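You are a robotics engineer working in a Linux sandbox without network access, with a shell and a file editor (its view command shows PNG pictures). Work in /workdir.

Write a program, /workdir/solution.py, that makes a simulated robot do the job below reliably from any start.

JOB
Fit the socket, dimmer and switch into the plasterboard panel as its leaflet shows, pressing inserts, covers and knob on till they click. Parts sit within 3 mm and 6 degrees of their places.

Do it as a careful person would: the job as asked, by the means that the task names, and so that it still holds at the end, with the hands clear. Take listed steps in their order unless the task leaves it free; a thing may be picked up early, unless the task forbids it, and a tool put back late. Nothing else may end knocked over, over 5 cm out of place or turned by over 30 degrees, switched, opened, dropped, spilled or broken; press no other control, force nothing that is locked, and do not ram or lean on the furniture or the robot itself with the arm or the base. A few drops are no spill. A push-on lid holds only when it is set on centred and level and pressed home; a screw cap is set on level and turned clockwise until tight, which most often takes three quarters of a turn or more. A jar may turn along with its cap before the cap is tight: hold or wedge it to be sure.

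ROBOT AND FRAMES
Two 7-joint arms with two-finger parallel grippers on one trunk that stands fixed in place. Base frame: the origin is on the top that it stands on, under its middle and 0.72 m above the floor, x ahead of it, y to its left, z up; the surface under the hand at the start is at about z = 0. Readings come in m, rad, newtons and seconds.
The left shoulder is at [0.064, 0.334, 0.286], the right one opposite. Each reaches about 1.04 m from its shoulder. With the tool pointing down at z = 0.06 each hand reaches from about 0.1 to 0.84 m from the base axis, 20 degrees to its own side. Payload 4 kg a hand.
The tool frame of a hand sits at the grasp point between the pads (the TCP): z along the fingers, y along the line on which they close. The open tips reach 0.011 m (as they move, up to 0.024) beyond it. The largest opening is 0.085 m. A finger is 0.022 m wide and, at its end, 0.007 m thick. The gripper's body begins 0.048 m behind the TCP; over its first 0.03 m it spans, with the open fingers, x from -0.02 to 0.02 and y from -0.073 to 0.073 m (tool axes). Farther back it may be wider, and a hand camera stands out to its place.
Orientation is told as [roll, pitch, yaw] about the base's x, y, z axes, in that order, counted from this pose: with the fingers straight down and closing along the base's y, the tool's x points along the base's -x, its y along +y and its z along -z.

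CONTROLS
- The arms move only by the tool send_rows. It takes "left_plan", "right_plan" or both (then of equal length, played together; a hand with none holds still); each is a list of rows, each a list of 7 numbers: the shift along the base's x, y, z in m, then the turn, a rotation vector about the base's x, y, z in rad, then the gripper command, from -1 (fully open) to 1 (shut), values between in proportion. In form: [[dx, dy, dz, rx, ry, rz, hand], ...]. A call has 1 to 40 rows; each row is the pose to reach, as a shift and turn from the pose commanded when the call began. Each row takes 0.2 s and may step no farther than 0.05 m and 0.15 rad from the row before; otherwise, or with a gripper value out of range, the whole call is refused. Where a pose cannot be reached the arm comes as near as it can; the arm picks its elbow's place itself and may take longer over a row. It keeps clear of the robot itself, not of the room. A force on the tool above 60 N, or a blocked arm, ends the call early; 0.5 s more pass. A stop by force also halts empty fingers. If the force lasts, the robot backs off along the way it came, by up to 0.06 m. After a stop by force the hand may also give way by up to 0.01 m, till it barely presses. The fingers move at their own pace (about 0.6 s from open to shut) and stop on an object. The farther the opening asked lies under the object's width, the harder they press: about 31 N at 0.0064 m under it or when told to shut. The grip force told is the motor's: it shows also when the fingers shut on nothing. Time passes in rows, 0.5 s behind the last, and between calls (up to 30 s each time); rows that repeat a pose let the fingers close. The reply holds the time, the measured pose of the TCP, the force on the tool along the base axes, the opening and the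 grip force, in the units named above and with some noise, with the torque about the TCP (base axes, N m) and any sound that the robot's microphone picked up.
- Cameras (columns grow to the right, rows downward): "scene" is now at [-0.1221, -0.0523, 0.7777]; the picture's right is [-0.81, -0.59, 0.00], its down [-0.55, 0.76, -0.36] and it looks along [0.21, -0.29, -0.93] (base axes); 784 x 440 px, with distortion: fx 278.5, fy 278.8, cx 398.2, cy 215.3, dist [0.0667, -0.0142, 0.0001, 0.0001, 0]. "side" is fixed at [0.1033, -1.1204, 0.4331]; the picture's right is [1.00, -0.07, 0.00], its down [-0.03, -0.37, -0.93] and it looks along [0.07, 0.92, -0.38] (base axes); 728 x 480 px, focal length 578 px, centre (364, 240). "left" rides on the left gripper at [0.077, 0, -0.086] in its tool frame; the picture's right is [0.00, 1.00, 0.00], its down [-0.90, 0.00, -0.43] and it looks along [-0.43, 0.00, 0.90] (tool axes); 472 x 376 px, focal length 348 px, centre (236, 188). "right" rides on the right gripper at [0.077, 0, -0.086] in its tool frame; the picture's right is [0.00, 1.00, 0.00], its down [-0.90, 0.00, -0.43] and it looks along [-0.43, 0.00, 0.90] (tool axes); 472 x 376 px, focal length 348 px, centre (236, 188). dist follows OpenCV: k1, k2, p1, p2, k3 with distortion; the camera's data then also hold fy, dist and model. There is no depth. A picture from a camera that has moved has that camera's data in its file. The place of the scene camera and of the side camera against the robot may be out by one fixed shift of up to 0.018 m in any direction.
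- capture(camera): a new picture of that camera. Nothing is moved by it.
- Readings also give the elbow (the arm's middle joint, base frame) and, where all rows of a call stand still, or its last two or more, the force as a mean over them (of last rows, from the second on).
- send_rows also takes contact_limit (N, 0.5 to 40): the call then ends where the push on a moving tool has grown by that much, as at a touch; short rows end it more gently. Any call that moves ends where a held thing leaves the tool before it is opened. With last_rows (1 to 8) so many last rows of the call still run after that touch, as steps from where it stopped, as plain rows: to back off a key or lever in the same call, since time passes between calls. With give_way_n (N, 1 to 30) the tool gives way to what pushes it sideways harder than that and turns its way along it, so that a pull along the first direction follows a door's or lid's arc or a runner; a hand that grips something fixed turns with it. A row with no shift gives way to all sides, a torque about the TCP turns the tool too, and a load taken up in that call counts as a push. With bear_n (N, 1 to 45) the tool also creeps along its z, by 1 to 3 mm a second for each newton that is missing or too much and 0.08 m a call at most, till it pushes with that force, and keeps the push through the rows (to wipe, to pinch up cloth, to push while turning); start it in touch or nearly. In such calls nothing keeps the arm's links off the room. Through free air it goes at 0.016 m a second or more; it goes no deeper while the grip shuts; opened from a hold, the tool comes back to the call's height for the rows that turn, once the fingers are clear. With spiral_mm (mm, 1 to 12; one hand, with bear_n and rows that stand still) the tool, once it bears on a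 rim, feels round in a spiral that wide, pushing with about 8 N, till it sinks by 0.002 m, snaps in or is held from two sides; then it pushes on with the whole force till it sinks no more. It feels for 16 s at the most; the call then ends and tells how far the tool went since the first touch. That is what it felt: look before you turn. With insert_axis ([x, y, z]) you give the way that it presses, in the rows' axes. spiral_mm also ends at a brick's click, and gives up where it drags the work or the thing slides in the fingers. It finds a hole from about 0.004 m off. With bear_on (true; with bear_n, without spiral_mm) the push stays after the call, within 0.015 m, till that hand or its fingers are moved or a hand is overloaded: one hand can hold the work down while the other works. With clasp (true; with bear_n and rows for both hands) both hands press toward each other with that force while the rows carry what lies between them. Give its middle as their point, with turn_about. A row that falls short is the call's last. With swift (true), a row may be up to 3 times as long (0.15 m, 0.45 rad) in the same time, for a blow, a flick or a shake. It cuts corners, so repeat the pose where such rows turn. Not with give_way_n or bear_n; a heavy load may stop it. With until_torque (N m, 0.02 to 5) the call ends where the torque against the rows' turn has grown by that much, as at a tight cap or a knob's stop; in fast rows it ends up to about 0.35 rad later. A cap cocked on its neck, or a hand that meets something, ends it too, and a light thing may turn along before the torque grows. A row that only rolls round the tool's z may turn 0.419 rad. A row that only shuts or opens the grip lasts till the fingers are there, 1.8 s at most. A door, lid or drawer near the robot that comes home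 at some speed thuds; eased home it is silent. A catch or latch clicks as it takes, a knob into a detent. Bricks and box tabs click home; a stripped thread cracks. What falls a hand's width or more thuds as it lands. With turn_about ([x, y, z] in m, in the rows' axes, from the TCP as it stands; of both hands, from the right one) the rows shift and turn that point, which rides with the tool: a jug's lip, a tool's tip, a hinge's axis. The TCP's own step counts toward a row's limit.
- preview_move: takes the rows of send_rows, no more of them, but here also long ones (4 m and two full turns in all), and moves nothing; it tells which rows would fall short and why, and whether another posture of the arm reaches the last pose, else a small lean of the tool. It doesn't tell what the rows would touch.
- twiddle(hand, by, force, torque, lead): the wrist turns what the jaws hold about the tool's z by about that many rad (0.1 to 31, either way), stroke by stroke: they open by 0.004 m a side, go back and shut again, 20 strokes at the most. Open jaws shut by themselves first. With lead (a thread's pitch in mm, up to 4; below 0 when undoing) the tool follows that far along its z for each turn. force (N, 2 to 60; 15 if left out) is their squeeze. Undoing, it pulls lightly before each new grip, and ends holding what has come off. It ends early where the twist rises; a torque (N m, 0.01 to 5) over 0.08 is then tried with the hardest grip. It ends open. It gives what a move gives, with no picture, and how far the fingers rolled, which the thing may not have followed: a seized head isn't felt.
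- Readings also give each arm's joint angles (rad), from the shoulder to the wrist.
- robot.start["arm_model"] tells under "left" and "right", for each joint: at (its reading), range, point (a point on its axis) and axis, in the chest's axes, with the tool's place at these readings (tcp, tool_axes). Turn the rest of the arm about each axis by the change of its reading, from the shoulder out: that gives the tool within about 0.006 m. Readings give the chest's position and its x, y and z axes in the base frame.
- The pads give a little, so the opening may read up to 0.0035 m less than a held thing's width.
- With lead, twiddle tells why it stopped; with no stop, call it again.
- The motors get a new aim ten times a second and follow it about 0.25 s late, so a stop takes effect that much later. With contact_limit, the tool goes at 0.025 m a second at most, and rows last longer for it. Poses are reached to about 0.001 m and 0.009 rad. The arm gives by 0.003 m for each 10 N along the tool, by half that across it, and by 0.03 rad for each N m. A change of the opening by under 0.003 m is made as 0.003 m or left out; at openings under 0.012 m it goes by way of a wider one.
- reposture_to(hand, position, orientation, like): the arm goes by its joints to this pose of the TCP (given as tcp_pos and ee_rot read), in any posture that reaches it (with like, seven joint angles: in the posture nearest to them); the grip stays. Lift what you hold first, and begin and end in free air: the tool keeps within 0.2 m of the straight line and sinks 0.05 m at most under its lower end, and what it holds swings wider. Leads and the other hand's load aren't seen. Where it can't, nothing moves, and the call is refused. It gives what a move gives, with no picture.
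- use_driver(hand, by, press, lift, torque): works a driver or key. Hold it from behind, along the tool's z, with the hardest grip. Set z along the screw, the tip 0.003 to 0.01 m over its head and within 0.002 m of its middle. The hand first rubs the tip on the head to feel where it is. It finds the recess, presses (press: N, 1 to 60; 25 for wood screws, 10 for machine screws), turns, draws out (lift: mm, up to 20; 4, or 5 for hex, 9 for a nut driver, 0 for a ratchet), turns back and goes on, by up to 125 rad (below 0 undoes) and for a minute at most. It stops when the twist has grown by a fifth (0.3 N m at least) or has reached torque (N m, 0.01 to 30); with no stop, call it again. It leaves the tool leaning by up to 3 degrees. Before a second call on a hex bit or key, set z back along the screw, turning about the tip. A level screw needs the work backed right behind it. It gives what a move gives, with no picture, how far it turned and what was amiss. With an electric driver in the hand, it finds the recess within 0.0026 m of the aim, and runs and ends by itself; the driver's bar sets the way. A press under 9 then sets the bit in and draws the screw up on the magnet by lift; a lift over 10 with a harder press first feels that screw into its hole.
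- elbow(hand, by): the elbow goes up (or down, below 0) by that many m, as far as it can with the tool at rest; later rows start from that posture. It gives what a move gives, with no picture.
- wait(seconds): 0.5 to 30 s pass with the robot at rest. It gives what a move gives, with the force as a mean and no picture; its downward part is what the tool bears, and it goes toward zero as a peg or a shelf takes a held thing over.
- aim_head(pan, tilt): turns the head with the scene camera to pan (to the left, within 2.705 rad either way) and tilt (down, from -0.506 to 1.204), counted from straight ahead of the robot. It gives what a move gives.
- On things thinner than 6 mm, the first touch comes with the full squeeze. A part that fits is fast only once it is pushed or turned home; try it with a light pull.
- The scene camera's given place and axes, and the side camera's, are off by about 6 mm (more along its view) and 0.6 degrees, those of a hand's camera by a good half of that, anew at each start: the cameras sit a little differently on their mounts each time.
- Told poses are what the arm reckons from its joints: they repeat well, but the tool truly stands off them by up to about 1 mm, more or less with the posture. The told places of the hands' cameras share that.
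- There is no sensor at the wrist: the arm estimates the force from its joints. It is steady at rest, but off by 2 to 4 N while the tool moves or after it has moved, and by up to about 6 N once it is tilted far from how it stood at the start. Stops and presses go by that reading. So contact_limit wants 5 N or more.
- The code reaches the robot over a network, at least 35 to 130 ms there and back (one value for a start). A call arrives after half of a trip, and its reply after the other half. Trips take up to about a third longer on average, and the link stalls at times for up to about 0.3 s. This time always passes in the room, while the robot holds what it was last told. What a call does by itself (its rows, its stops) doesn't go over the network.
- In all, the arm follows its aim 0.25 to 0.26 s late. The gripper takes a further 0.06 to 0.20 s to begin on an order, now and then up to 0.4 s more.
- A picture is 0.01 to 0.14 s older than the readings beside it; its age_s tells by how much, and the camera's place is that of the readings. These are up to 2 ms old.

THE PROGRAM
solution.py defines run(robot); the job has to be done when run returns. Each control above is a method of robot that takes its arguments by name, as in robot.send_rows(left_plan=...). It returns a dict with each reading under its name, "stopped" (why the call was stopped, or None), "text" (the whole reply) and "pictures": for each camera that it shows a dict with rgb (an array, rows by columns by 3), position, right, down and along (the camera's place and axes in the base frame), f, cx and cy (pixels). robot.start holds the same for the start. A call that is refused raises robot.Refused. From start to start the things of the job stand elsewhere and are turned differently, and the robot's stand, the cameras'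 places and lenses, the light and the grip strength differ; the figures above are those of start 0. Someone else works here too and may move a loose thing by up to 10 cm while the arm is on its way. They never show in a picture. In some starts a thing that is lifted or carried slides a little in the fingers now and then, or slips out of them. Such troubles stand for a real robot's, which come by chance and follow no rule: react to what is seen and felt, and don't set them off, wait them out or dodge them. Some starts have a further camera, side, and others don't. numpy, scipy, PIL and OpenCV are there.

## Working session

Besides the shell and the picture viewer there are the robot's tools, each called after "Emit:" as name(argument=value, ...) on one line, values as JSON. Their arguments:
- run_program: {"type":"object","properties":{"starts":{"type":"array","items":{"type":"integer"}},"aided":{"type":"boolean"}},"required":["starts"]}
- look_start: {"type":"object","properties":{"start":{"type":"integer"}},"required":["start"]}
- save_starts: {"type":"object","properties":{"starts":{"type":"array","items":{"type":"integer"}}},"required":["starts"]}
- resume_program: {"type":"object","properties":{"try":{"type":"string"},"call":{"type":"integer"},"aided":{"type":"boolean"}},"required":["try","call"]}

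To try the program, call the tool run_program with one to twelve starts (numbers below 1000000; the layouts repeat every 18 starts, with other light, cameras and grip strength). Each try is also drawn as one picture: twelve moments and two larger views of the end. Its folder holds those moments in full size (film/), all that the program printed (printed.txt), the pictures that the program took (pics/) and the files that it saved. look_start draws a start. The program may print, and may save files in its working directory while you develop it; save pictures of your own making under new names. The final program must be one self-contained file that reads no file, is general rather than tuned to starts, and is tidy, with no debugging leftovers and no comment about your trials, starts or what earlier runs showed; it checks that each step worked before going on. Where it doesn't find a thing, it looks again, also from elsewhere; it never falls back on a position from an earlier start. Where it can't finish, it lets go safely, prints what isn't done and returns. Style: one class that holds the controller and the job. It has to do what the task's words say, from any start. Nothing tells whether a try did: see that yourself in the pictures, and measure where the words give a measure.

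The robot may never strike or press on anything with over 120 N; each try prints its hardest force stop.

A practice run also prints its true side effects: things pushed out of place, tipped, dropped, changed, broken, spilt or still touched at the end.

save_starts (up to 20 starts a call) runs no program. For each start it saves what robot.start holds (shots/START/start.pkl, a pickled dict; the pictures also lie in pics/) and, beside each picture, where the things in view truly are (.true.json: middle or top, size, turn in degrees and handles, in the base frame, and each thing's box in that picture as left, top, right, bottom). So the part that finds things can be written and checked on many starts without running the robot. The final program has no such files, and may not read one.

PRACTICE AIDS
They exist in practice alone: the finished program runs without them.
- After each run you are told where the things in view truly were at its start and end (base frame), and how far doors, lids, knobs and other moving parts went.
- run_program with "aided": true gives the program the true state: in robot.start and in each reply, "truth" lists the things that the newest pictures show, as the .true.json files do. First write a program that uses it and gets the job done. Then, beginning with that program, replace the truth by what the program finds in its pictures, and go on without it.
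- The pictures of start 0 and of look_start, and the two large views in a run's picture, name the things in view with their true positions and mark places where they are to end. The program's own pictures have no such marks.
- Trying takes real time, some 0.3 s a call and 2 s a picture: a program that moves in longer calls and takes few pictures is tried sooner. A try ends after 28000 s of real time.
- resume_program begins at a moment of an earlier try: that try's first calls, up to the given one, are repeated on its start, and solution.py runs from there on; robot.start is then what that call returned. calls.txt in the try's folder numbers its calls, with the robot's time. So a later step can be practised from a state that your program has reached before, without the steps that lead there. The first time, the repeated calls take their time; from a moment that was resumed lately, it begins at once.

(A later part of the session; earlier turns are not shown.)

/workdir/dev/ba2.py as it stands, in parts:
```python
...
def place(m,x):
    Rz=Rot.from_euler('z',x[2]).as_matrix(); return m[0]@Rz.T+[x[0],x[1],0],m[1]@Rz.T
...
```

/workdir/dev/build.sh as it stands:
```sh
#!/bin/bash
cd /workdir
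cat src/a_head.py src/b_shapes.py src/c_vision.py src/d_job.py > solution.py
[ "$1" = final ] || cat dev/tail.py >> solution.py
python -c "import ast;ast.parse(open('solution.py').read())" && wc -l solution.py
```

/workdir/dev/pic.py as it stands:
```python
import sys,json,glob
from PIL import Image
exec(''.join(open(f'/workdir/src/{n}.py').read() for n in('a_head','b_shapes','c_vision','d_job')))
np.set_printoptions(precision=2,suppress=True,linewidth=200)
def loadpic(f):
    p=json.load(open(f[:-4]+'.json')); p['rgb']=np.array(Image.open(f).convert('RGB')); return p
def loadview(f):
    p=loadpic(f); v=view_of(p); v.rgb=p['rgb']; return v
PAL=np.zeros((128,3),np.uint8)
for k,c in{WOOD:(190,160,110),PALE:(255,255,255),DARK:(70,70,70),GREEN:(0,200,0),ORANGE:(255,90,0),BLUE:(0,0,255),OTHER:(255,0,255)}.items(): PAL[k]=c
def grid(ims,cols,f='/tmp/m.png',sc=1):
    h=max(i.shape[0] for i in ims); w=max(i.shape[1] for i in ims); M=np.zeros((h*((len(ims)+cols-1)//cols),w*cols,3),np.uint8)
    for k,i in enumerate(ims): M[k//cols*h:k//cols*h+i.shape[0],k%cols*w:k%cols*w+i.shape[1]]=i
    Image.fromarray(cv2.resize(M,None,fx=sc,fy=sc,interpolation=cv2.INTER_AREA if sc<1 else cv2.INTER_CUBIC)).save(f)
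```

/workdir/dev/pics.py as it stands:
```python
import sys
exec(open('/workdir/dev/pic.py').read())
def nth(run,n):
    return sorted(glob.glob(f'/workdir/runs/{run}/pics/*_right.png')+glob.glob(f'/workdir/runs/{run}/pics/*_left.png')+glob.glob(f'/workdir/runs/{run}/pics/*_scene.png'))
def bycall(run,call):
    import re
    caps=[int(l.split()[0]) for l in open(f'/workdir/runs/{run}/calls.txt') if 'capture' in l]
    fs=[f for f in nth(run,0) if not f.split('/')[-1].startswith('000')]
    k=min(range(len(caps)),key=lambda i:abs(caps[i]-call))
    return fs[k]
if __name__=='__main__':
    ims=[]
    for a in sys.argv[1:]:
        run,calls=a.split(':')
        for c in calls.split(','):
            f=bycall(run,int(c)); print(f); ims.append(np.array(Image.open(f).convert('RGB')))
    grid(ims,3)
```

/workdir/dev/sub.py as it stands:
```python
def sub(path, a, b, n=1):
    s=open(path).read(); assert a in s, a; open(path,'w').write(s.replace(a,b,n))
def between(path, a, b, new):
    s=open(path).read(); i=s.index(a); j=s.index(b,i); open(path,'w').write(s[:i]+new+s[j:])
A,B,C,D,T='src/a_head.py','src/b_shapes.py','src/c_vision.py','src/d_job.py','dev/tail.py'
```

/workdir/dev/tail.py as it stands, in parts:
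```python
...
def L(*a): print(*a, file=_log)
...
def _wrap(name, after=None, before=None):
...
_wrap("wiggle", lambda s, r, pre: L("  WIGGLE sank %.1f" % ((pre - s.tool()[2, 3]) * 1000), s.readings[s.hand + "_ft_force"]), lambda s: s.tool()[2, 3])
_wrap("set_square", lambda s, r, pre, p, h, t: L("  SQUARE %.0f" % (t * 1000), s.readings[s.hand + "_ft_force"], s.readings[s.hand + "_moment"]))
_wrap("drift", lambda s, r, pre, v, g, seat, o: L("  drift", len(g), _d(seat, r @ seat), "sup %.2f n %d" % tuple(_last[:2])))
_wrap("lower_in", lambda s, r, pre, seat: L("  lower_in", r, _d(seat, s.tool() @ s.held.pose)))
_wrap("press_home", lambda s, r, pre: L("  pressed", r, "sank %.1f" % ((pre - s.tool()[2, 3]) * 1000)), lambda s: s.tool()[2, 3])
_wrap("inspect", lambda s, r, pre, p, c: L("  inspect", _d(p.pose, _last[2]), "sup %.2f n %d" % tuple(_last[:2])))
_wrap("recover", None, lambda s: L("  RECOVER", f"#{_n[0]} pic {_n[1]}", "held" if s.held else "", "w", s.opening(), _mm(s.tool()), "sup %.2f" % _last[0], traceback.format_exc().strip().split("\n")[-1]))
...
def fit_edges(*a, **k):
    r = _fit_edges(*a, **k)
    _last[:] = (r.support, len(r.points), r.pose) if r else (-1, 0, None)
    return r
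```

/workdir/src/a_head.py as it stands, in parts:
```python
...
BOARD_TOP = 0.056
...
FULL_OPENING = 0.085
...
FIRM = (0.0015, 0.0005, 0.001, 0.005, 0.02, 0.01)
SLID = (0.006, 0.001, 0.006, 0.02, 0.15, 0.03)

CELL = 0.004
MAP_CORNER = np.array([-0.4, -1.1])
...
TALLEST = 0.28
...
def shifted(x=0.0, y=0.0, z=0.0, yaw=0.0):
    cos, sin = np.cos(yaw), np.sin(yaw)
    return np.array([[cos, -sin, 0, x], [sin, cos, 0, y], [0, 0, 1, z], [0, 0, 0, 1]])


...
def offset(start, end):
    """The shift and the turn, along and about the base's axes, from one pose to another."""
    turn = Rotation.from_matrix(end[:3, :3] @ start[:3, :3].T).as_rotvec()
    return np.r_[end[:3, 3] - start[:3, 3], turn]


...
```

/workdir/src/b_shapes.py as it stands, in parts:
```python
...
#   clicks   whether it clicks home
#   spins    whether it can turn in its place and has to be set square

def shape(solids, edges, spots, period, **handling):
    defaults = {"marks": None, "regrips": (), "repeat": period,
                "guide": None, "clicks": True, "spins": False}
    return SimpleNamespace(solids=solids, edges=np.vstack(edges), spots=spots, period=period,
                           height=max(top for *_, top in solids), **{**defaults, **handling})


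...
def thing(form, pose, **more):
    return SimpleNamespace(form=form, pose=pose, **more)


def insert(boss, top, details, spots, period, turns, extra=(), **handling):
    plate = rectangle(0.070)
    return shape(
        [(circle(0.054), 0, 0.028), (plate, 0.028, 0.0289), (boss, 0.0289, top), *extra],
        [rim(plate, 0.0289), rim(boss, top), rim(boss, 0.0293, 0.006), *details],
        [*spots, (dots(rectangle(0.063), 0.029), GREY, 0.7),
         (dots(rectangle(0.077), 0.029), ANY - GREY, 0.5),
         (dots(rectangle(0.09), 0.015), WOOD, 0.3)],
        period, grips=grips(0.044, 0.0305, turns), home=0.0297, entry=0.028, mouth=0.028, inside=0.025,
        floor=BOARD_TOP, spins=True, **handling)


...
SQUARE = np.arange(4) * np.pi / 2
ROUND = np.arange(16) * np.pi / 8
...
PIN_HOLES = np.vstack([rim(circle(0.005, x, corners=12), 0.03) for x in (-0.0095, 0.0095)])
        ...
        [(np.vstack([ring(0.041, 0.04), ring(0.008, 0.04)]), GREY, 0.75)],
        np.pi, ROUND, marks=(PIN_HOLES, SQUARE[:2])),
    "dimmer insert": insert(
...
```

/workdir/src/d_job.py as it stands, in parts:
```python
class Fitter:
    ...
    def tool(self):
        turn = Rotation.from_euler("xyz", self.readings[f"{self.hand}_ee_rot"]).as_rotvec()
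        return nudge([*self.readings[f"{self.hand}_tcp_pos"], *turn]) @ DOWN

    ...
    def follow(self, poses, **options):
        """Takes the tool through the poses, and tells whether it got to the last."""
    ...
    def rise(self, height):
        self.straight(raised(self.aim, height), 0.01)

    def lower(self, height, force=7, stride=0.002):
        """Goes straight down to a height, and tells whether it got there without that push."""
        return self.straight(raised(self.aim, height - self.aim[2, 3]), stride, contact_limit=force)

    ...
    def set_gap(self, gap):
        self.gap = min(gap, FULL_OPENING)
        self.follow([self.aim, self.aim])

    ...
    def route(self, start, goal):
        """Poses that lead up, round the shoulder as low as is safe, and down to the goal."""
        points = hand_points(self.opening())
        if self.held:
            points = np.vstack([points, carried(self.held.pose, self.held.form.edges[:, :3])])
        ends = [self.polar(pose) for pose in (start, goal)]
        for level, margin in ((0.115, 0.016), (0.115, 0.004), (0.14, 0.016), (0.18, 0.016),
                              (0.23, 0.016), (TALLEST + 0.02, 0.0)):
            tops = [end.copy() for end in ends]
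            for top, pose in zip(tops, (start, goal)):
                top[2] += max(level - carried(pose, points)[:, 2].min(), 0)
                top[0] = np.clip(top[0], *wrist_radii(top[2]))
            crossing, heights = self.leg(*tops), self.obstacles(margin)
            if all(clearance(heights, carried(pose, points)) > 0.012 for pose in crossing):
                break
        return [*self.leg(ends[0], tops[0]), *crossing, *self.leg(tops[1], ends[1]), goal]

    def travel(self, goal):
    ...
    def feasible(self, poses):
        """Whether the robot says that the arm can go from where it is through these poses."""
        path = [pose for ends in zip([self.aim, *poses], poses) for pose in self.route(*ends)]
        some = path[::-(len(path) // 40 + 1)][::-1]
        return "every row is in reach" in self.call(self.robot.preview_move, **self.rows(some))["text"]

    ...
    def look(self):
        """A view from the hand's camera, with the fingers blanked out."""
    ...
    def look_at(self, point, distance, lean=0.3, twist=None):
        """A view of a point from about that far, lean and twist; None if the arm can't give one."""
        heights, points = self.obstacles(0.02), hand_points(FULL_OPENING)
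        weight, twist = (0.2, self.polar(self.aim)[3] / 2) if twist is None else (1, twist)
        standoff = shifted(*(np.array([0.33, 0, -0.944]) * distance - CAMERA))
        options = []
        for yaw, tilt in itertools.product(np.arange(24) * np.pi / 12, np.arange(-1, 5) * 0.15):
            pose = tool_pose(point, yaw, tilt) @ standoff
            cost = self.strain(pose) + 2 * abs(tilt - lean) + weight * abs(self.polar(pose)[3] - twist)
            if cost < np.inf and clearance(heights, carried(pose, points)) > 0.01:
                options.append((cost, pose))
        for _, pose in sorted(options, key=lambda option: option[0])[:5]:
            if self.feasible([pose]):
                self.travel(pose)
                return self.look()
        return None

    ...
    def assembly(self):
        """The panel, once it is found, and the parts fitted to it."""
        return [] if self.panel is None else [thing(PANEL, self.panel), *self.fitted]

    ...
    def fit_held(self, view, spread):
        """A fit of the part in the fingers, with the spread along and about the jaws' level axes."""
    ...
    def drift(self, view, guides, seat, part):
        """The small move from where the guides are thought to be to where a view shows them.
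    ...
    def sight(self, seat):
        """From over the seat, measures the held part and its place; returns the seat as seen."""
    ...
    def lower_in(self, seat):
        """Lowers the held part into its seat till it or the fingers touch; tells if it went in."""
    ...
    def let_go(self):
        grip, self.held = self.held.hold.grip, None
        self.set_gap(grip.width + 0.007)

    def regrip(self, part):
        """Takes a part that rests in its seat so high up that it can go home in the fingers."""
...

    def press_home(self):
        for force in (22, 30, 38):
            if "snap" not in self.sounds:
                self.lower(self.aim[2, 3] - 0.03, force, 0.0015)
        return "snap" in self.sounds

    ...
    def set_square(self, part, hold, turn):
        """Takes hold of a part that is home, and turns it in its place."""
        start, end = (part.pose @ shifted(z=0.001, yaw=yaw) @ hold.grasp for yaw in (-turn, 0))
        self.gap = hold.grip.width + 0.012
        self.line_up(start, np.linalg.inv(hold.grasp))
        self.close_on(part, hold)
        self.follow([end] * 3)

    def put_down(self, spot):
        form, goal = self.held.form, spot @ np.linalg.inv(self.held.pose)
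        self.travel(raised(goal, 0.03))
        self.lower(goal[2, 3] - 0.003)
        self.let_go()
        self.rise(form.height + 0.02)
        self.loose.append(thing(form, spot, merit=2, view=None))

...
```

Emit:
resume_program(try="021_start5", call=120)

```text
start 5: the program ran to its end; ended at 209 s after 12 calls; force stops 0; side effects: gang socket is still touched; picture: runs/023_start5/film.png
truly, at the start (base frame, m): wall box middle [0.137, -0.076, 0.024], turned -67.0 degrees; wall box middle [0.286, -0.037, 0.024], turned -103.0 degrees; wall box middle [0.475, -0.162, 0.024], turned -83.0 degrees; triple frame middle [0.372, -0.255, 0.006], turned -91.0 degrees; socket insert middle [0.443, -0.448, 0.02], turned -94.0 degrees; dimmer insert middle [0.2, -0.519, 0.028], turned -102.0 degrees; switch insert middle [0.316, -0.475, 0.02], turned -75.0 degrees; socket cover middle [0.156, 0.09, 0.007], turned -56.0 degrees; dimmer cover middle [0.245, -0.615, 0.007], turned -56.0 degrees; switch rocker middle [0.383, 0.005, 0.007], turned -95.0 degrees; dimmer knob middle [0.385, -0.595, 0.008], turned -96.0 degrees; worn stator middle [0.34, 0.155, 0.05], turned -90.0 degrees; panel leaflet middle [0.654, -0.256, 0.133], turned -87.0 degrees; wing nut middle [0.43, 0.17, 0.012], turned -120.0 degrees; new stator middle [0.24, 0.16, 0.05], turned -90.0 degrees
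truly, at the end (base frame, m): wall box middle [0.26, -0.208, 0.034], turned -91.0 degrees; wall box middle [0.26, -0.28, 0.034], turned -96.0 degrees; wall box middle [0.26, -0.351, 0.034], turned -179.0 degrees; triple frame middle [0.372, -0.255, 0.006], turned -91.0 degrees; socket insert middle [0.26, -0.208, 0.063], turned -95.0 degrees; dimmer insert middle [0.2, -0.519, 0.028], turned -102.0 degrees; switch insert middle [0.316, -0.475, 0.02], turned -75.0 degrees; socket cover middle [0.156, 0.09, 0.007], turned -56.0 degrees; dimmer cover middle [0.245, -0.615, 0.007], turned -56.0 degrees; switch rocker middle [0.383, 0.005, 0.007], turned -95.0 degrees; dimmer knob middle [0.385, -0.595, 0.008], turned -96.0 degrees; scrap tray middle [0.275, 0.545, 0.018], turned -90.0 degrees; outlet flange middle [0.405, 0.375, 0.027], turned -87.0 degrees; new stator middle [0.24, 0.16, 0.05], turned -90.0 degrees; worn stator middle [0.34, 0.155, 0.05], turned -90.0 degrees; panel leaflet middle [0.654, -0.256, 0.133], turned -87.0 degrees
touched [ 0.3 -0.2  1.5] [ -5.  -2. -63.] 0.90 [ 261.9 -208.7   84.8] 179.4 0.0441 
pressed [-0.2 -0.1  0.2] [ -5.  -2. -66.] 0.87 [ 261.6 -208.8   81.9] 179.5 0.0441 snap
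0 [ 261.6 -208.8   81.9] 179.5 [-2.0, -2.7, -5.3] snap
1 [ 261.6 -208.8   81.9] 179.5 [-1.2, -2.3, -11.3] snap
2 [ 261.6 -208.8   81.9] 179.5 [-0.7, -2.1, -14.6] snap
3 [ 262.3 -208.2   89. ] 179.4 [-1.2, 1.0, -1.3] snappop
4 [ 262.1 -208.1   90.5] 179.4 [-1.3, 0.2, -1.0] snappop
5 [ 262.5 -208.2   91.4] 179.4 [-2.0, 0.4, -1.0] snappop
6 [ 262.3 -208.1   92.9] 179.4 [-0.9, -0.3, -1.2] snappop
7 [ 262.2 -208.1   95.1] 179.4 [-0.7, 0.4, -2.0] snappop
pulled [-0.2  0.4 13.2] [ -2.  12. -80.] 0.88 [ 262.2 -208.1   95.1] 179.4 0.0441 snappop
```

```bash
cd /workdir && python - <<'E'
exec(open('dev/sub.py').read())
between(D,'    def press_home(','    def put_down(','''    def set_square(self, seat):
        """Turns the held part in its seat till a view shows it square."""
        for _ in range(3):
            seen = self.tool() @ self.fit_held(self.look(), SPUN).pose
            turn = offset(seen, seat)[5]
            if abs(turn) < 0.008:
                return
            self.follow([seat @ shifted(yaw=turn) @ np.linalg.inv(seat) @ self.aim] * 3)

    def clicked(self):
        """Whether a snap was heard, and no pop after it."""
        return self.sounds.rfind("snap") > self.sounds.rfind("pop")

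    def put_in(self, nominal):
        form = self.held.form
        self.sounds = ""
        for _ in range(3):
            seat = self.sight(nominal)
            if self.lower_in(seat):
                break
            self.rise(form.entry + 0.01 - form.mouth)
        else:
            raise RuntimeError("it did not go in")
        if form.spins and not self.clicked():
            self.set_square(seat)
        if form.regrips and not self.clicked():
            self.let_go()
            self.rise(0.03)
            self.regrip(thing(form, seat))
        for force in (22, 30, 38):
            if form.clicks and not self.clicked():
                self.lower(self.aim[2, 3] - 0.03, force, 0.0015)
        self.let_go()
        self.rise(0.045)
        self.set_gap(FULL_OPENING)
        self.inspect(thing(form, nominal))

    def inspect(self, part):
        """Counts a part as fitted if it clicked, where it should, and a view shows it in place."""
        view, form = self.look(), part.form
        seat = self.drift(view, self.assembly(), part.pose, part) @ part.pose
        spread = (0.0015, 0.0015, 0.002, 0.02, 0.02, 0.03 if form.period else 1e-4)
        fit = fit_edges(view, form, seat, spread, screens=self.assembly())
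        self.last_seen = part.pose
        if fit is None or fit.support < 0.6:
            raise RuntimeError("it was not seen in its place")
        x, y, z, _, _, turn = offset(seat, fit.pose)
        astray = np.hypot(x, y) > 0.003 or z > min(form.inside, 0.003) or abs(turn) > form.play
        if astray or form.clicks and not self.clicked():
            self.loose.append(thing(form, fit.pose, merit=2, view=view))
            raise RuntimeError("it is not home")
        self.fitted.append(part)

''')
sub(A,'SLID = (0.006, 0.001, 0.006, 0.02, 0.15, 0.03)\n','SLID = (0.006, 0.001, 0.006, 0.02, 0.15, 0.03)\nSPUN = (0.001, 0.0005, 0.001, 0.005, 0.01, 0.05)\n')
sub(B,'floor=BOARD_TOP, spins=True, **handling)','floor=BOARD_TOP, play=0.019, **handling)')
sub(B,'np.pi, ROUND, marks=(PIN_HOLES, SQUARE[:2]))','np.pi, ROUND, marks=(PIN_HOLES, SQUARE[:2]), spins=True)')
sub(B,'"spins": False}','"spins": False, "play": 0.06}')
sub(B,'#   spins    whether it can turn in its place and has to be set square\n','#   spins    whether it can turn in the fingers on its way in\n#   play     how far it may end turned\n')
between(T,'_wrap("set_square"','_wrap("drift"','')
between(T,'_wrap("press_home"','_wrap("inspect"','')
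sub(T,'lambda s, r, pre, p, c: L("  inspect"','lambda s, r, pre, p: L("  inspect"')
E
grep -A3 "RECOVER" runs/022_start5/log.txt | sed -n 6,9p | cut -c1-150; grep -B2 "RECOVER" runs/022_start5/log.txt | sed -n 5,7p | cut -c1-150; grep capture runs/022_start5/calls.txt | awk '$1>222' | head -6 | tr '\n' ';'; python dev/pics.py 022_start5:231,240,243
```

```text
  RECOVER #229 pic 47  w 0.0 [270.5 -12.4 140.4] -165.5 sup 0.96 RuntimeError: it slipped out of the fingers
  travel #233 [236.1 -12.4 274.8] 180.0 [0.33, 1.31, 0.28, -1.31, 0.3] j [ 1.   0.1 -0.3  1.9  0.4  1.1 -1.5]
  travel #236 [ 277.2 -250.   274.8] 60.0 [0.31, 0.54, 0.28, -2.64, 0.3] j [ 0.7  0.   0.1  2.   0.1  1.4 -2.7]
  travel #239 [ 455.7 -255.5  274.8] 135.0 [0.36, 0.4, 0.28, -1.18, 0.3] j [ 0.5  0.2  0.1  1.8  0.3  1.  -1.3]
  measure True [-0.2  0.   0.3] [-0.  1.  2.] sup 0.96
   #229 t=354 {} z=140.4 tip=114.7 F [-2.8, 1.0, -1.6] w 0.0 the held thing left the tool; the comman 
  RECOVER #229 pic 47  w 0.0 [270.5 -12.4 140.4] -165.5 sup 0.96 RuntimeError: it slipped out of the fingers
226 349.6 s capture;234 358.4 s capture;237 364.7 s capture;240 369.3 s capture;243 374.2 s capture;246 377.7 s capture;/workdir/runs/022_start5/pics/267_right.png
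/workdir/runs/022_start5/pics/273_right.png
/workdir/runs/022_start5/pics/277_right.png
```

View /tmp/m.png

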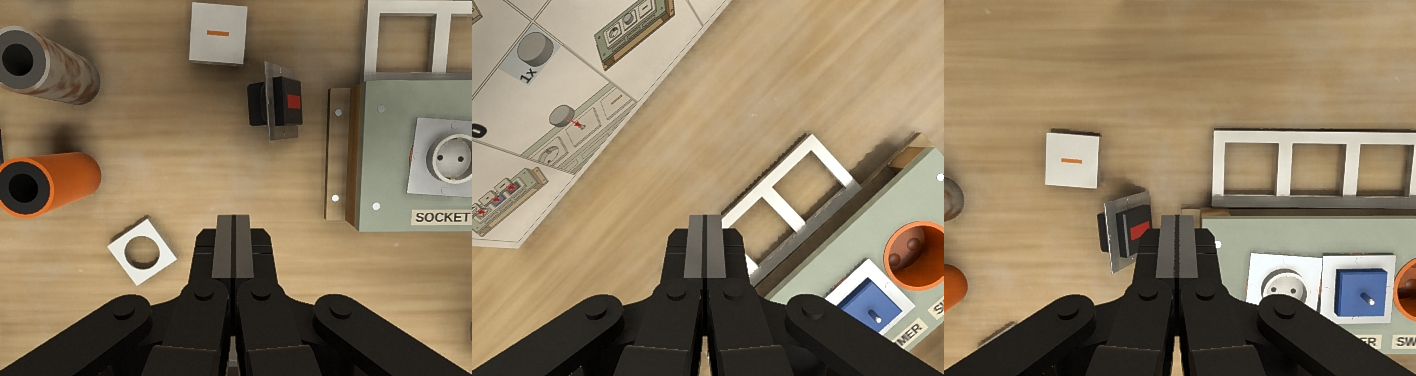

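```bash
cd /workdir && python - <<'E'
exec(open('dev/sub.py').read())
sub(D,'''            if self.feasible([pose]):
                self.travel(pose)''','''            if self.feasible([pose]):
                self.gap = FULL_OPENING
                self.travel(pose)''')
sub(D,'''((0.115, 0.016), (0.115, 0.004), (0.14, 0.016), (0.18, 0.016),
                              (0.23, 0.016), (TALLEST + 0.02, 0.0)):''','''((0.078, 0.016), (0.098, 0.016), (0.115, 0.016), (0.115, 0.004),
                              (0.14, 0.016), (0.18, 0.016), (0.23, 0.016), (TALLEST + 0.02, 0.0)):''')
E
dev/build.sh
cat > dev/brief.sh <<'E'
#!/bin/bash
for d in /workdir/runs/$1_start*; do echo "-- $(basename $d)"; grep -h "RECOVER\|SHORT\|WIGGLE\|pop\|RELAY.*cost -\|spiral" $d/log.txt | sed 's/RuntimeError: //; s/the force on.*much//' | cut -c1-150 | head -${2:-8}; done
E
chmod +x dev/brief.sh
```

```text
1236 solution.py
```

Emit:
run_program(starts=[10,11,12,13,14,15,16,17])

```text
start 10: the program ran to its end; ended at 659 s after 394 calls; force stops 0; side effects: none; picture: runs/024_start10/film.png
truly, at the start (base frame, m): wall box middle [0.122, -0.024, 0.024], turned -74.0 degrees; wall box middle [0.247, -0.057, 0.024], turned -79.0 degrees; wall box middle [0.405, -0.066, 0.024], turned -58.0 degrees; triple frame middle [0.406, -0.356, 0.006], turned -81.0 degrees; socket insert middle [0.458, -0.546, 0.02], turned -100.0 degrees; dimmer insert middle [0.144, -0.468, 0.028], turned -67.0 degrees; switch insert middle [0.246, -0.526, 0.02], turned -94.0 degrees; socket cover middle [0.224, 0.072, 0.007], turned -108.0 degrees; dimmer cover middle [0.32, -0.649, 0.007], turned -95.0 degrees; switch rocker middle [0.361, 0.033, 0.007], turned -75.0 degrees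; dimmer knob middle [0.366, -0.534, 0.008], turned -121.0 degrees; panel leaflet middle [0.596, -0.15, 0.133], turned -85.0 degrees; worn stator middle [0.34, 0.155, 0.05], turned -90.0 degrees; wing nut middle [0.43, 0.17, 0.012], turned -120.0 degrees; new stator middle [0.24, 0.16, 0.05], turned -90.0 degrees; wing nut middle [0.43, 0.245, 0.012], turned -70.0 degrees
truly, at the end (base frame, m): wall box middle [0.26, -0.28, 0.034], turned -88.0 degrees; wall box middle [0.26, -0.209, 0.034], turned -88.0 degrees; wall box middle [0.26, -0.351, 0.034], turned -88.0 degrees; triple frame middle [0.26, -0.28, 0.062], turned -90.0 degrees; socket insert middle [0.26, -0.209, 0.05], turned -90.0 degrees; dimmer insert middle [0.26, -0.28, 0.057], turned -90.0 degrees; switch insert middle [0.26, -0.351, 0.05], turned -90.0 degrees; socket cover middle [0.26, -0.209, 0.066], turned -90.0 degrees; dimmer cover middle [0.26, -0.28, 0.066], turned -90.0 degrees; switch rocker middle [0.26, -0.351, 0.066], turned -90.0 degrees; dimmer knob middle [0.26, -0.28, 0.082], turned -54.0 degrees; scrap tray middle [0.275, 0.545, 0.018], turned -90.0 degrees; outlet flange middle [0.405, 0.375, 0.027], turned -87.0 degrees; pump leaflet middle [0.649, 0.335, 0.133], turned -90.0 degrees; wing nut middle [0.43, 0.245, 0.012], turned -70.0 degrees

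start 11: the program ran to its end; ended at 669 s after 434 calls; force stops 0; side effects: none; picture: runs/024_start11/film.png
truly, at the start (base frame, m): wall box middle [0.129, -0.036, 0.024], turned -91.0 degrees; wall box middle [0.235, -0.032, 0.024], turned -100.0 degrees; wall box middle [0.425, -0.04, 0.024], turned -87.0 degrees; triple frame middle [0.413, -0.228, 0.006], turned -77.0 degrees; socket insert middle [0.413, -0.478, 0.02], turned -76.0 degrees; dimmer insert middle [0.191, -0.481, 0.028], turned -100.0 degrees; switch insert middle [0.314, -0.525, 0.02], turned -86.0 degrees; socket cover middle [0.243, 0.083, 0.007], turned -112.0 degrees; dimmer cover middle [0.173, -0.626, 0.007], turned -113.0 degrees; switch rocker middle [0.361, 0.052, 0.007], turned -62.0 degrees; dimmer knob middle [0.438, -0.563, 0.008], turned -65.0 degrees; panel leaflet middle [0.621, -0.321, 0.133], turned -88.0 degrees; worn stator middle [0.34, 0.155, 0.05], turned -90.0 degrees; wing nut middle [0.43, 0.17, 0.012], turned -120.0 degrees; new stator middle [0.24, 0.16, 0.05], turned -90.0 degrees
truly, at the end (base frame, m): wall box middle [0.26, -0.279, 0.034], turned -91.0 degrees; wall box middle [0.26, -0.352, 0.034], turned -92.0 degrees; triple frame middle [0.26, -0.28, 0.062], turned -90.0 degrees; socket insert middle [0.26, -0.209, 0.05], turned -90.0 degrees; dimmer insert middle [0.26, -0.28, 0.057], turned -90.0 degrees; switch insert middle [0.26, -0.351, 0.05], turned -90.0 degrees; socket cover middle [0.26, -0.209, 0.066], turned -90.0 degrees; dimmer cover middle [0.26, -0.28, 0.066], turned -90.0 degrees; switch rocker middle [0.26, -0.351, 0.066], turned -91.0 degrees; dimmer knob middle [0.26, -0.28, 0.082], turned -22.0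 degrees; scrap tray middle [0.275, 0.545, 0.018], turned -90.0 degrees; outlet flange middle [0.405, 0.375, 0.027], turned -87.0 degrees; panel leaflet middle [0.621, -0.321, 0.133], turned -88.0 degrees; pump leaflet middle [0.649, 0.335, 0.133], turned -90.0 degrees; wing nut middle [0.43, 0.245, 0.012], turned -70.0 degrees
wall box: it was not between the fingers
wall box: it slipped out of the fingers

start 12: the program ran to its end; ended at 585 s after 406 calls; force stops 0; side effects: none; picture: runs/024_start12/film.png
truly, at the start (base frame, m): wall box middle [0.143, -0.103, 0.024], turned -122.0 degrees; wall box middle [0.308, -0.041, 0.024], turned -112.0 degrees; wall box middle [0.431, -0.083, 0.024], turned -92.0 degrees; triple frame middle [0.406, -0.264, 0.006], turned -82.0 degrees; socket insert middle [0.43, -0.489, 0.02], turned -112.0 degrees; dimmer insert middle [0.143, -0.494, 0.028], turned -87.0 degrees; switch insert middle [0.301, -0.52, 0.02], turned -99.0 degrees; socket cover middle [0.144, 0.073, 0.007], turned -118.0 degrees; dimmer cover middle [0.134, -0.617, 0.007], turned -97.0 degrees; switch rocker middle [0.413, 0.039, 0.007], turned -83.0 degrees; dimmer knob middle [0.311, -0.652, 0.008], turned -84.0 degrees; panel leaflet middle [0.613, -0.261, 0.133], turned -95.0 degrees; wing nut middle [0.43, 0.17, 0.012], turned -120.0 degrees; worn stator middle [0.34, 0.155, 0.05], turned -90.0 degrees; wing nut middle [0.43, 0.245, 0.012], turned -70.0 degrees; pump leaflet middle [0.649, 0.335, 0.133], turned -90.0 degrees
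truly, at the end (base frame, m): wall box middle [0.26, -0.28, 0.034], turned -92.0 degrees; wall box middle [0.26, -0.208, 0.034], turned -89.0 degrees; triple frame middle [0.26, -0.28, 0.062], turned -90.0 degrees; socket insert middle [0.26, -0.209, 0.05], turned -90.0 degrees; dimmer insert middle [0.26, -0.28, 0.057], turned -90.0 degrees; switch insert middle [0.26, -0.351, 0.05], turned -90.0 degrees; socket cover middle [0.26, -0.209, 0.066], turned -90.0 degrees; dimmer cover middle [0.26, -0.28, 0.066], turned -89.0 degrees; switch rocker middle [0.26, -0.351, 0.066], turned -89.0 degrees; dimmer knob middle [0.26, -0.28, 0.082], turned -151.0 degrees; scrap tray middle [0.275, 0.545, 0.018], turned -90.0 degrees; outlet flange middle [0.405, 0.375, 0.027], turned -87.0 degrees; pump leaflet middle [0.649, 0.335, 0.133], turned -90.0 degrees; wing nut middle [0.43, 0.245, 0.012], turned -70.0 degrees; panel leaflet middle [0.613, -0.261, 0.133], turned -95.0 degrees
socket insert: it is not home

start 13: the program ran to its end; ended at 689 s after 449 calls; force stops 0; side effects: none; picture: runs/024_start13/film.png
truly, at the start (base frame, m): wall box middle [0.174, -0.035, 0.024], turned -103.0 degrees; wall box middle [0.329, -0.036, 0.024], turned -92.0 degrees; wall box middle [0.452, -0.008, 0.024], turned -72.0 degrees; triple frame middle [0.375, -0.276, 0.006], turned -89.0 degrees; socket insert middle [0.407, -0.552, 0.02], turned -96.0 degrees; dimmer insert middle [0.151, -0.443, 0.028], turned -70.0 degrees; switch insert middle [0.258, -0.514, 0.02], turned -102.0 degrees; socket cover middle [0.189, 0.074, 0.007], turned -80.0 degrees; dimmer cover middle [0.143, -0.633, 0.007], turned -65.0 degrees; switch rocker middle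 [0.356, 0.069, 0.007], turned -61.0 degrees; dimmer knob middle [0.342, -0.63, 0.008], turned -82.0 degrees; panel leaflet middle [0.6, -0.317, 0.133], turned -95.0 degrees; worn stator middle [0.34, 0.155, 0.05], turned -90.0 degrees; wing nut middle [0.43, 0.17, 0.012], turned -120.0 degrees; new stator middle [0.24, 0.16, 0.05], turned -90.0 degrees
truly, at the end (base frame, m): wall box middle [0.26, -0.351, 0.034], turned -92.0 degrees; wall box middle [0.26, -0.28, 0.034], turned -87.0 degrees; wall box middle [0.261, -0.209, 0.034], turned -90.0 degrees; triple frame middle [0.26, -0.28, 0.062], turned -90.0 degrees; socket insert middle [0.26, -0.209, 0.05], turned -90.0 degrees; dimmer insert middle [0.26, -0.28, 0.057], turned -90.0 degrees; switch insert middle [0.26, -0.351, 0.05], turned -91.0 degrees; socket cover middle [0.26, -0.209, 0.066], turned -90.0 degrees; dimmer cover middle [0.26, -0.28, 0.066], turned -90.0 degrees; switch rocker middle [0.26, -0.351, 0.066], turned -90.0 degrees; dimmer knob middle [0.26, -0.28, 0.082], turned -150.0 degrees; scrap tray middle [0.275, 0.545, 0.018], turned -90.0 degrees; outlet flange middle [0.405, 0.375, 0.027], turned -87.0 degrees; panel leaflet middle [0.6, -0.317, 0.133], turned -95.0 degrees; pump leaflet middle [0.649, 0.335, 0.133], turned -90.0 degrees; wing nut middle [0.43, 0.245, 0.012], turned -70.0 degrees
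dimmer insert: something is in the way
dimmer insert: something is in the way
socket cover: the arm did not get there

start 14: the program ran to its end; ended at 795 s after 418 calls; force stops 0; side effects: none; picture: runs/024_start14/film.png
truly, at the start (base frame, m): wall box middle [0.122, -0.167, 0.024], turned -54.0 degrees; wall box middle [0.239, -0.073, 0.024], turned -101.0 degrees; wall box middle [0.407, -0.035, 0.024], turned -76.0 degrees; triple frame middle [0.383, -0.213, 0.006], turned -96.0 degrees; socket insert middle [0.484, -0.533, 0.02], turned -83.0 degrees; dimmer insert middle [0.123, -0.485, 0.028], turned -85.0 degrees; switch insert middle [0.325, -0.481, 0.02], turned -98.0 degrees; socket cover middle [0.1, -0.026, 0.007], turned -73.0 degrees; dimmer cover middle [0.182, -0.575, 0.007], turned -92.0 degrees; switch rocker middle [0.388, 0.067, 0.007], turned -118.0 degrees; dimmer knob middle [0.31, -0.605, 0.008], turned -115.0 degrees; panel leaflet middle [0.595, -0.217, 0.133], turned -94.0 degrees; worn stator middle [0.34, 0.155, 0.05], turned -90.0 degrees; wing nut middle [0.43, 0.17, 0.012], turned -120.0 degrees; new stator middle [0.24, 0.16, 0.05], turned -90.0 degrees
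truly, at the end (base frame, m): wall box middle [0.26, -0.28, 0.034], turned -90.0 degrees; wall box middle [0.26, -0.209, 0.034], turned -89.0 degrees; wall box middle [0.259, -0.35, 0.034], turned -79.0 degrees; triple frame middle [0.383, -0.213, 0.006], turned -96.0 degrees; socket insert middle [0.26, -0.209, 0.05], turned -91.0 degrees; dimmer insert middle [0.262, -0.022, 0.03], turned -83.0 degrees; switch insert middle [0.325, -0.481, 0.02], turned -98.0 degrees; socket cover middle [0.1, -0.026, 0.007], turned -73.0 degrees; dimmer cover middle [0.182, -0.575, 0.007], turned -92.0 degrees; switch rocker middle [0.388, 0.067, 0.007], turned -118.0 degrees; dimmer knob middle [0.31, -0.605, 0.008], turned -115.0 degrees; scrap tray middle [0.275, 0.545, 0.018], turned -90.0 degrees; outlet flange middle [0.405, 0.375, 0.027], turned -87.0 degrees; pump leaflet middle [0.649, 0.335, 0.133], turned -90.0 degrees; wing nut middle [0.43, 0.245, 0.012], turned -70.0 degrees
wall box: it slipped out of the fingers
dimmer insert: it was not found
dimmer insert: it was not found
dimmer insert: it was not found
dimmer insert: it was not found
dimmer insert: it was not found
Not fitted: dimmer insert, switch insert, frame, socket cover, dimmer cover, switch rocker, knob

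start 15: the program ran to its end; ended at 587 s after 378 calls; force stops 0; side effects: none; picture: runs/024_start15/film.png
truly, at the start (base frame, m): wall box middle [0.109, -0.064, 0.024], turned -97.0 degrees; wall box middle [0.287, -0.068, 0.024], turned -100.0 degrees; wall box middle [0.416, -0.037, 0.024], turned -84.0 degrees; triple frame middle [0.409, -0.351, 0.006], turned -89.0 degrees; socket insert middle [0.395, -0.585, 0.02], turned -85.0 degrees; dimmer insert middle [0.17, -0.504, 0.028], turned -83.0 degrees; switch insert middle [0.294, -0.497, 0.02], turned -107.0 degrees; socket cover middle [0.247, 0.026, 0.007], turned -54.0 degrees; dimmer cover middle [0.221, -0.596, 0.007], turned -88.0 degrees; switch rocker middle [0.393, 0.051, 0.007], turned -74.0 degrees; dimmer knob middle [0.315, -0.632, 0.008], turned -95.0 degrees; worn stator middle [0.34, 0.155, 0.05], turned -90.0 degrees; wing nut middle [0.43, 0.17, 0.012], turned -120.0 degrees; panel leaflet middle [0.656, -0.266, 0.133], turned -93.0 degrees; new stator middle [0.24, 0.16, 0.05], turned -90.0 degrees; wing nut middle [0.43, 0.245, 0.012], turned -70.0 degrees
truly, at the end (base frame, m): wall box middle [0.26, -0.35, 0.034], turned -91.0 degrees; wall box middle [0.26, -0.28, 0.034], turned -91.0 degrees; wall box middle [0.26, -0.209, 0.034], turned -89.0 degrees; triple frame middle [0.26, -0.28, 0.062], turned -90.0 degrees; socket insert middle [0.26, -0.209, 0.05], turned -91.0 degrees; dimmer insert middle [0.26, -0.28, 0.057], turned -90.0 degrees; switch insert middle [0.26, -0.351, 0.05], turned -90.0 degrees; socket cover middle [0.26, -0.209, 0.066], turned -89.0 degrees; dimmer cover middle [0.26, -0.28, 0.066], turned -90.0 degrees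; switch rocker middle [0.26, -0.351, 0.066], turned -90.0 degrees; dimmer knob middle [0.26, -0.28, 0.082], turned -73.0 degrees; scrap tray middle [0.275, 0.545, 0.018], turned -90.0 degrees; outlet flange middle [0.405, 0.375, 0.027], turned -87.0 degrees; pump leaflet middle [0.649, 0.335, 0.133], turned -90.0 degrees; wing nut middle [0.43, 0.245, 0.012], turned -70.0 degrees

start 16: the program ran to its end; ended at 539 s after 364 calls; force stops 0; side effects: none; picture: runs/024_start16/film.png
truly, at the start (base frame, m): wall box middle [0.108, -0.063, 0.024], turned -84.0 degrees; wall box middle [0.274, -0.042, 0.024], turned -107.0 degrees; wall box middle [0.408, -0.056, 0.024], turned -81.0 degrees; triple frame middle [0.402, -0.233, 0.006], turned -82.0 degrees; socket insert middle [0.434, -0.559, 0.02], turned -73.0 degrees; dimmer insert middle [0.181, -0.495, 0.028], turned -118.0 degrees; switch insert middle [0.329, -0.503, 0.02], turned -104.0 degrees; socket cover middle [0.175, 0.038, 0.007], turned -101.0 degrees; dimmer cover middle [0.196, -0.601, 0.007], turned -99.0 degrees; switch rocker middle [0.31, 0.063, 0.007], turned -78.0 degrees; dimmer knob middle [0.352, -0.597, 0.008], turned -116.0 degrees; panel leaflet middle [0.628, -0.233, 0.133], turned -100.0 degrees; worn stator middle [0.34, 0.155, 0.05], turned -90.0 degrees; wing nut middle [0.43, 0.17, 0.012], turned -120.0 degrees; new stator middle [0.24, 0.16, 0.05], turned -90.0 degrees
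truly, at the end (base frame, m): wall box middle [0.26, -0.351, 0.034], turned -90.0 degrees; wall box middle [0.261, -0.209, 0.034], turned -90.0 degrees; triple frame middle [0.26, -0.281, 0.062], turned -90.0 degrees; socket insert middle [0.26, -0.209, 0.05], turned -90.0 degrees; dimmer insert middle [0.26, -0.28, 0.057], turned -90.0 degrees; switch insert middle [0.26, -0.351, 0.05], turned -90.0 degrees; socket cover middle [0.26, -0.209, 0.066], turned -90.0 degrees; dimmer cover middle [0.26, -0.28, 0.066], turned -90.0 degrees; switch rocker middle [0.26, -0.351, 0.066], turned -90.0 degrees; dimmer knob middle [0.26, -0.28, 0.082], turned -49.0 degrees; scrap tray middle [0.275, 0.545, 0.018], turned -90.0 degrees; outlet flange middle [0.405, 0.375, 0.027], turned -87.0 degrees; pump leaflet middle [0.649, 0.335, 0.133], turned -90.0 degrees; wing nut middle [0.43, 0.245, 0.012], turned -70.0 degrees

start 17: the program ran to its end; ended at 593 s after 392 calls; force stops 0; side effects: none; picture: runs/024_start17/film.png
truly, at the start (base frame, m): wall box middle [0.503, 0.241, 0.024], turned -166.0 degrees; wall box middle [0.605, 0.054, 0.024], turned -169.0 degrees; wall box middle [0.604, -0.13, 0.024], turned 152.0 degrees; triple frame middle [0.428, -0.035, 0.006], turned -173.0 degrees; socket insert middle [0.102, -0.089, 0.02], turned -179.0 degrees; dimmer insert middle [0.251, 0.238, 0.028], turned -177.0 degrees; switch insert middle [0.177, 0.027, 0.02], turned -175.0 degrees; socket cover middle [0.614, 0.148, 0.007], turned 175.0 degrees; dimmer cover middle [0.119, 0.2, 0.007], turned -169.0 degrees; switch rocker middle [0.719, -0.04, 0.007], turned 164.0 degrees; dimmer knob middle [0.1, 0.095, 0.008], turned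 176.0 degrees; new stator middle [0.81, 0.11, 0.05], turned -180.0 degrees
truly, at the end (base frame, m): wall box middle [0.441, 0.09, 0.034], turned 178.0 degrees; wall box middle [0.371, 0.09, 0.034], turned -178.0 degrees; wall box middle [0.299, 0.09, 0.034], turned 179.0 degrees; triple frame middle [0.37, 0.09, 0.062], turned -180.0 degrees; socket insert middle [0.441, 0.09, 0.05], turned -180.0 degrees; dimmer insert middle [0.37, 0.09, 0.057], turned -180.0 degrees; socket cover middle [0.441, 0.09, 0.066], turned -180.0 degrees; dimmer cover middle [0.37, 0.09, 0.066], turned -180.0 degrees; switch rocker middle [0.299, 0.09, 0.066], turned -180.0 degrees; dimmer knob middle [0.37, 0.09, 0.082], turned -161.0 degrees
```

```bash
cd /workdir && dev/brief.sh 024; sed -n "/start ('dimmer insert/,\$p" runs/024_start14/log.txt | head -12 | cut -c1-160; grep -B8 -m1 RECOVER runs/024_start12/log.txt | cut -c1-140;  grep -B3 RECOVER runs/024_start13/log.txt | cut -c1-160
```

```text
-- 024_start10
  WIGGLE sank 2.9 [-0.9, -0.8, 0.9]
-- 024_start11
  RECOVER #42 pic 13  w 0.0852 [425.2 -37.9  67.9] -151.6 sup 0.05 it was not between the fingers
  RECOVER #118 pic 30  w 0.0 [ 367.7 -134.   128.9] -177.7 sup 1.00 it slipped out of the fingers
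  WIGGLE sank 0.3 [0.4, -1.4, 9.2]
   #305 t=470 {'bear_n': 10, 'spiral_mm': 4, 'insert_axis': [0, 0, -1]} z=88.8 tip=68.8 F [-1.7, 0.2, 1.7] w 0.0548 it sank and bears again, or is hel
  WIGGLE sank 0.8 [-0.1, -1.6, 8.3]
   #383 t=592 {'bear_n': 10, 'spiral_mm': 4, 'insert_axis': [0, 0, -1]} z=91.0 tip=68.5 F [-1.2, -3.6, 2.5] w 0.0548 it sank and bears again, or is he
  WIGGLE sank 2.7 [1.3, -1.1, 0.9]
-- 024_start12
  RECOVER #137 pic 32  w 0.0852 [ 262.2 -207.8  127.6] 179.4 sup 0.92 it is not home
   #155 t=237 {} z=112.6 tip=89.9 F [0.1, 1.0, -2.3] w 0.0436 None pop
  WIGGLE sank 2.4 [0.8, 1.4, -1.8]
-- 024_start13
  RECOVER #154 pic 35  w 0.0624 [ 153.2 -450.3   66.3] 109.8 sup 0.97 something is in the way
  RECOVER #165 pic 37  w 0.0624 [ 152.8 -450.8   66.6] 109.7 sup 0.97 something is in the way
  WIGGLE sank 1.8 [0.1, -0.8, -1.4]
   SHORT [-22.2 -30.5  -0.8] [ 7. -2. -2.] [0.15, 0.93, 0.14, 2.21, 0.0] [-0.164, 0.569, -1.513, 2.527, 0.857, 0.792, 1.121] F [-0.1, -0.7, 0.4] ght j
   SHORT [-23.1 -31.1  -0.8] [-0.  2. -3.] [0.15, 0.93, 0.14, 2.21, 0.0] [-0.173, 0.555, -1.506, 2.531, 0.855, 0.775, 1.134] F [0.4, 0.4, -0.3] ght jo
  RECOVER #304 pic 63 held w 0.0552 [ 173.2 -178.1  115.7] 0.2 sup 0.82 the arm did not get there
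  WIGGLE sank 0.2 [0.5, 0.0, 6.2]
   #333 t=523 {'bear_n': 10, 'spiral_mm': 4, 'insert_axis': [0, 0, -1]} z=88.5 tip=68.5 F [-0.2, 0.8, 0.5] w 0.0548 it sank and bears again, or is hel
-- 024_start14
  RECOVER #46 pic 14  w 0.0348 [407.8 -33.6  82.5] -119.9 sup 1.00 it slipped out of the fingers
  RECOVER #220 pic 58  w 0.0852 [ 566.6 -517.4  275.1] 164.8 sup 0.16 it was not found
  RECOVER #268 pic 73  w 0.0852 [ 570.3 -508.7  275. ] 149.7 sup 0.08 it was not found
  RECOVER #317 pic 88  w 0.0852 [ 570.4 -508.6  274.8] 149.9 sup 0.05 it was not found
  RECOVER #366 pic 103  w 0.0852 [ 570.3 -508.9  274.8] 149.7 sup 0.09 it was not found
  RECOVER #415 pic 118  w 0.0852 [ 570.  -509.2  274.4] 149.7 sup 0.05 it was not found
-- 024_start15
  WIGGLE sank 0.1 [-0.6, -1.6, 7.4]
   #261 t=418 {'bear_n': 10, 'spiral_mm': 4, 'insert_axis': [0, 0, -1]} z=88.6 tip=68.4 F [0.1, 1.3, 2.8] w 0.0553 it sank and bears again, or is held
  WIGGLE sank 2.6 [-0.2, -2.0, 0.8]
-- 024_start16
  WIGGLE sank 1.9 [0.4, 0.4, 1.6]
  WIGGLE sank 2.9 [0.1, 3.4, 2.1]
-- 024_start17
  WIGGLE sank 2.4 [-3.5, 2.5, -0.8]
== start ('dimmer insert', 1)
  plan dimmer insert [ 123.4 -485.2   -0. ] 4.5 cost 1.88 turn 90 lean -0.28 ('RELAY', '[260.    0.2   0. ] 4.5')
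  travel #156 [ 123.9 -491.3  129.2] 94.5 [0.26, -1.29, 0.14, -0.2, -0.28] j [-1.4  0.2 -0.2  2.4 -0.   0.8 -0.2]
  plan dimmer insert [ 123.6 -485.    -0.2] 4.5 cost 1.59 turn 90 lean -0.28 ('RELAY', '[260.    0.2   0. ] 4.5')
  measure True [0.1 0.  0.1] [-0.  0. -2.] sup 0.79
  measure True [0.1 0.1 0.2] [ 1. -0.  3.] sup 0.81
  travel #170 [260.5  -5.8  84.7] 94.5 [0.32, 0.86, 0.1, -2.35, -0.28] j [ 0.6  0.5 -0.3  2.2 -0.3  0.3 -2.1]
   #171 t=288 {'contact_limit': 7} z=54.7 tip=30.5 F [0.0, 0.8, 1.7] w 0.0439 the force on the tool changed by as much 
  plan dimmer insert [260.    0.2   0. ] 4.5 cost 0.23 turn 180 lean -0.14 final
  travel #175 [263.1   0.5 128.3] -175.5 [0.41, 0.94, 0.15, -0.86, -0.14] j [ 0.6  0.5 -0.5  1.9  0.2  0.9 -1.1]
  measure False [0. 0. 0.] [0. 0. 0.] sup 0.18
  travel #178 [226.8  -8.7 274.8] -165.0 [0.31, 1.31, 0.28, -1.05, 0.3] j [ 0.8  0.1 -0.5  1.9  0.4  1.  -1.3]
  held  [ 0.2 -0.1 -0.5] [  1. -10.   3.] sup 0.88 top 0.25
  drift 4 [ 0.3  0.2 -0.3] [ 0. -0.  4.] sup 0.83 n 260
   #129 t=209 {'contact_limit': 7} z=84.4 tip=61.6 F [1.4, 1.4, -1.5] w 0.044 the force on the tool changed by as much 
  lower_in True [-0.4 -0.6  1.4] [-6.  2.  2.]
  held  [ 0.3 -0.3  0.2] [ 1.  0. 13.] sup 0.90 top 0.25
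  held  [ 0.3 -0.3  0. ] [ 1.  0. 12.] sup 0.93 top 0.25
   #133 t=213 {'contact_limit': 22} z=82.1 tip=59.3 F [0.8, -0.2, -2.5] w 0.044 the force on the tool changed by as much snap
  drift 4 [ 0.3  0.3 -0.1] [0. 1. 3.] sup 0.83 n 300
  RECOVER #137 pic 32  w 0.0852 [ 262.2 -207.8  127.6] 179.4 sup 0.92 RuntimeError: it is not home
  plan dimmer insert [ 150.3 -443.3   -0.2] 19.6 cost 6.27 turn 90 lean -0.35 ('RELAY', '[400.2 -37.6   0. ] 19.6')
  measure True [-0.3 -0.   0.2] [1. 1. 2.] sup 0.97
   #154 t=242 {'contact_limit': 8} z=66.3 tip=45.4 F [-0.1, 1.3, 0.8] w 0.0624 the force on the tool changed by as much 
  RECOVER #154 pic 35  w 0.0624 [ 153.2 -450.3   66.3] 109.8 sup 0.97 RuntimeError: something is in the way
--
  plan dimmer insert [ 150.4 -443.    -0.3] 19.7 cost 8.28 turn 90 lean -0.35 ('RELAY', '[400.2 -37.6   0. ] 19.7')
  measure True [-0.3 -0.1  0.4] [2. 1. 0.] sup 0.97
   #165 t=254 {'contact_limit': 8} z=66.6 tip=45.7 F [0.0, 0.1, 0.2] w 0.0624 the force on the tool changed by as much 
  RECOVER #165 pic 37  w 0.0624 [ 152.8 -450.8   66.6] 109.7 sup 0.97 RuntimeError: something is in the way
--
  held  [ 0.4  0.5 -0.3] [-0. -3.  3.] sup 0.82 top 0.11
   SHORT [-22.2 -30.5  -0.8] [ 7. -2. -2.] [0.15, 0.93, 0.14, 2.21, 0.0] [-0.164, 0.569, -1.513, 2.527, 0.857, 0.792, 1.121] F [-0.1, -0.7, 0.4] ght joints allo
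   SHORT [-23.1 -31.1  -0.8] [-0.  2. -3.] [0.15, 0.93, 0.14, 2.21, 0.0] [-0.173, 0.555, -1.506, 2.531, 0.855, 0.775, 1.134] F [0.4, 0.4, -0.3] ght joints allow
  RECOVER #304 pic 63 held w 0.0552 [ 173.2 -178.1  115.7] 0.2 sup 0.82 RuntimeError: the arm did not get there
```

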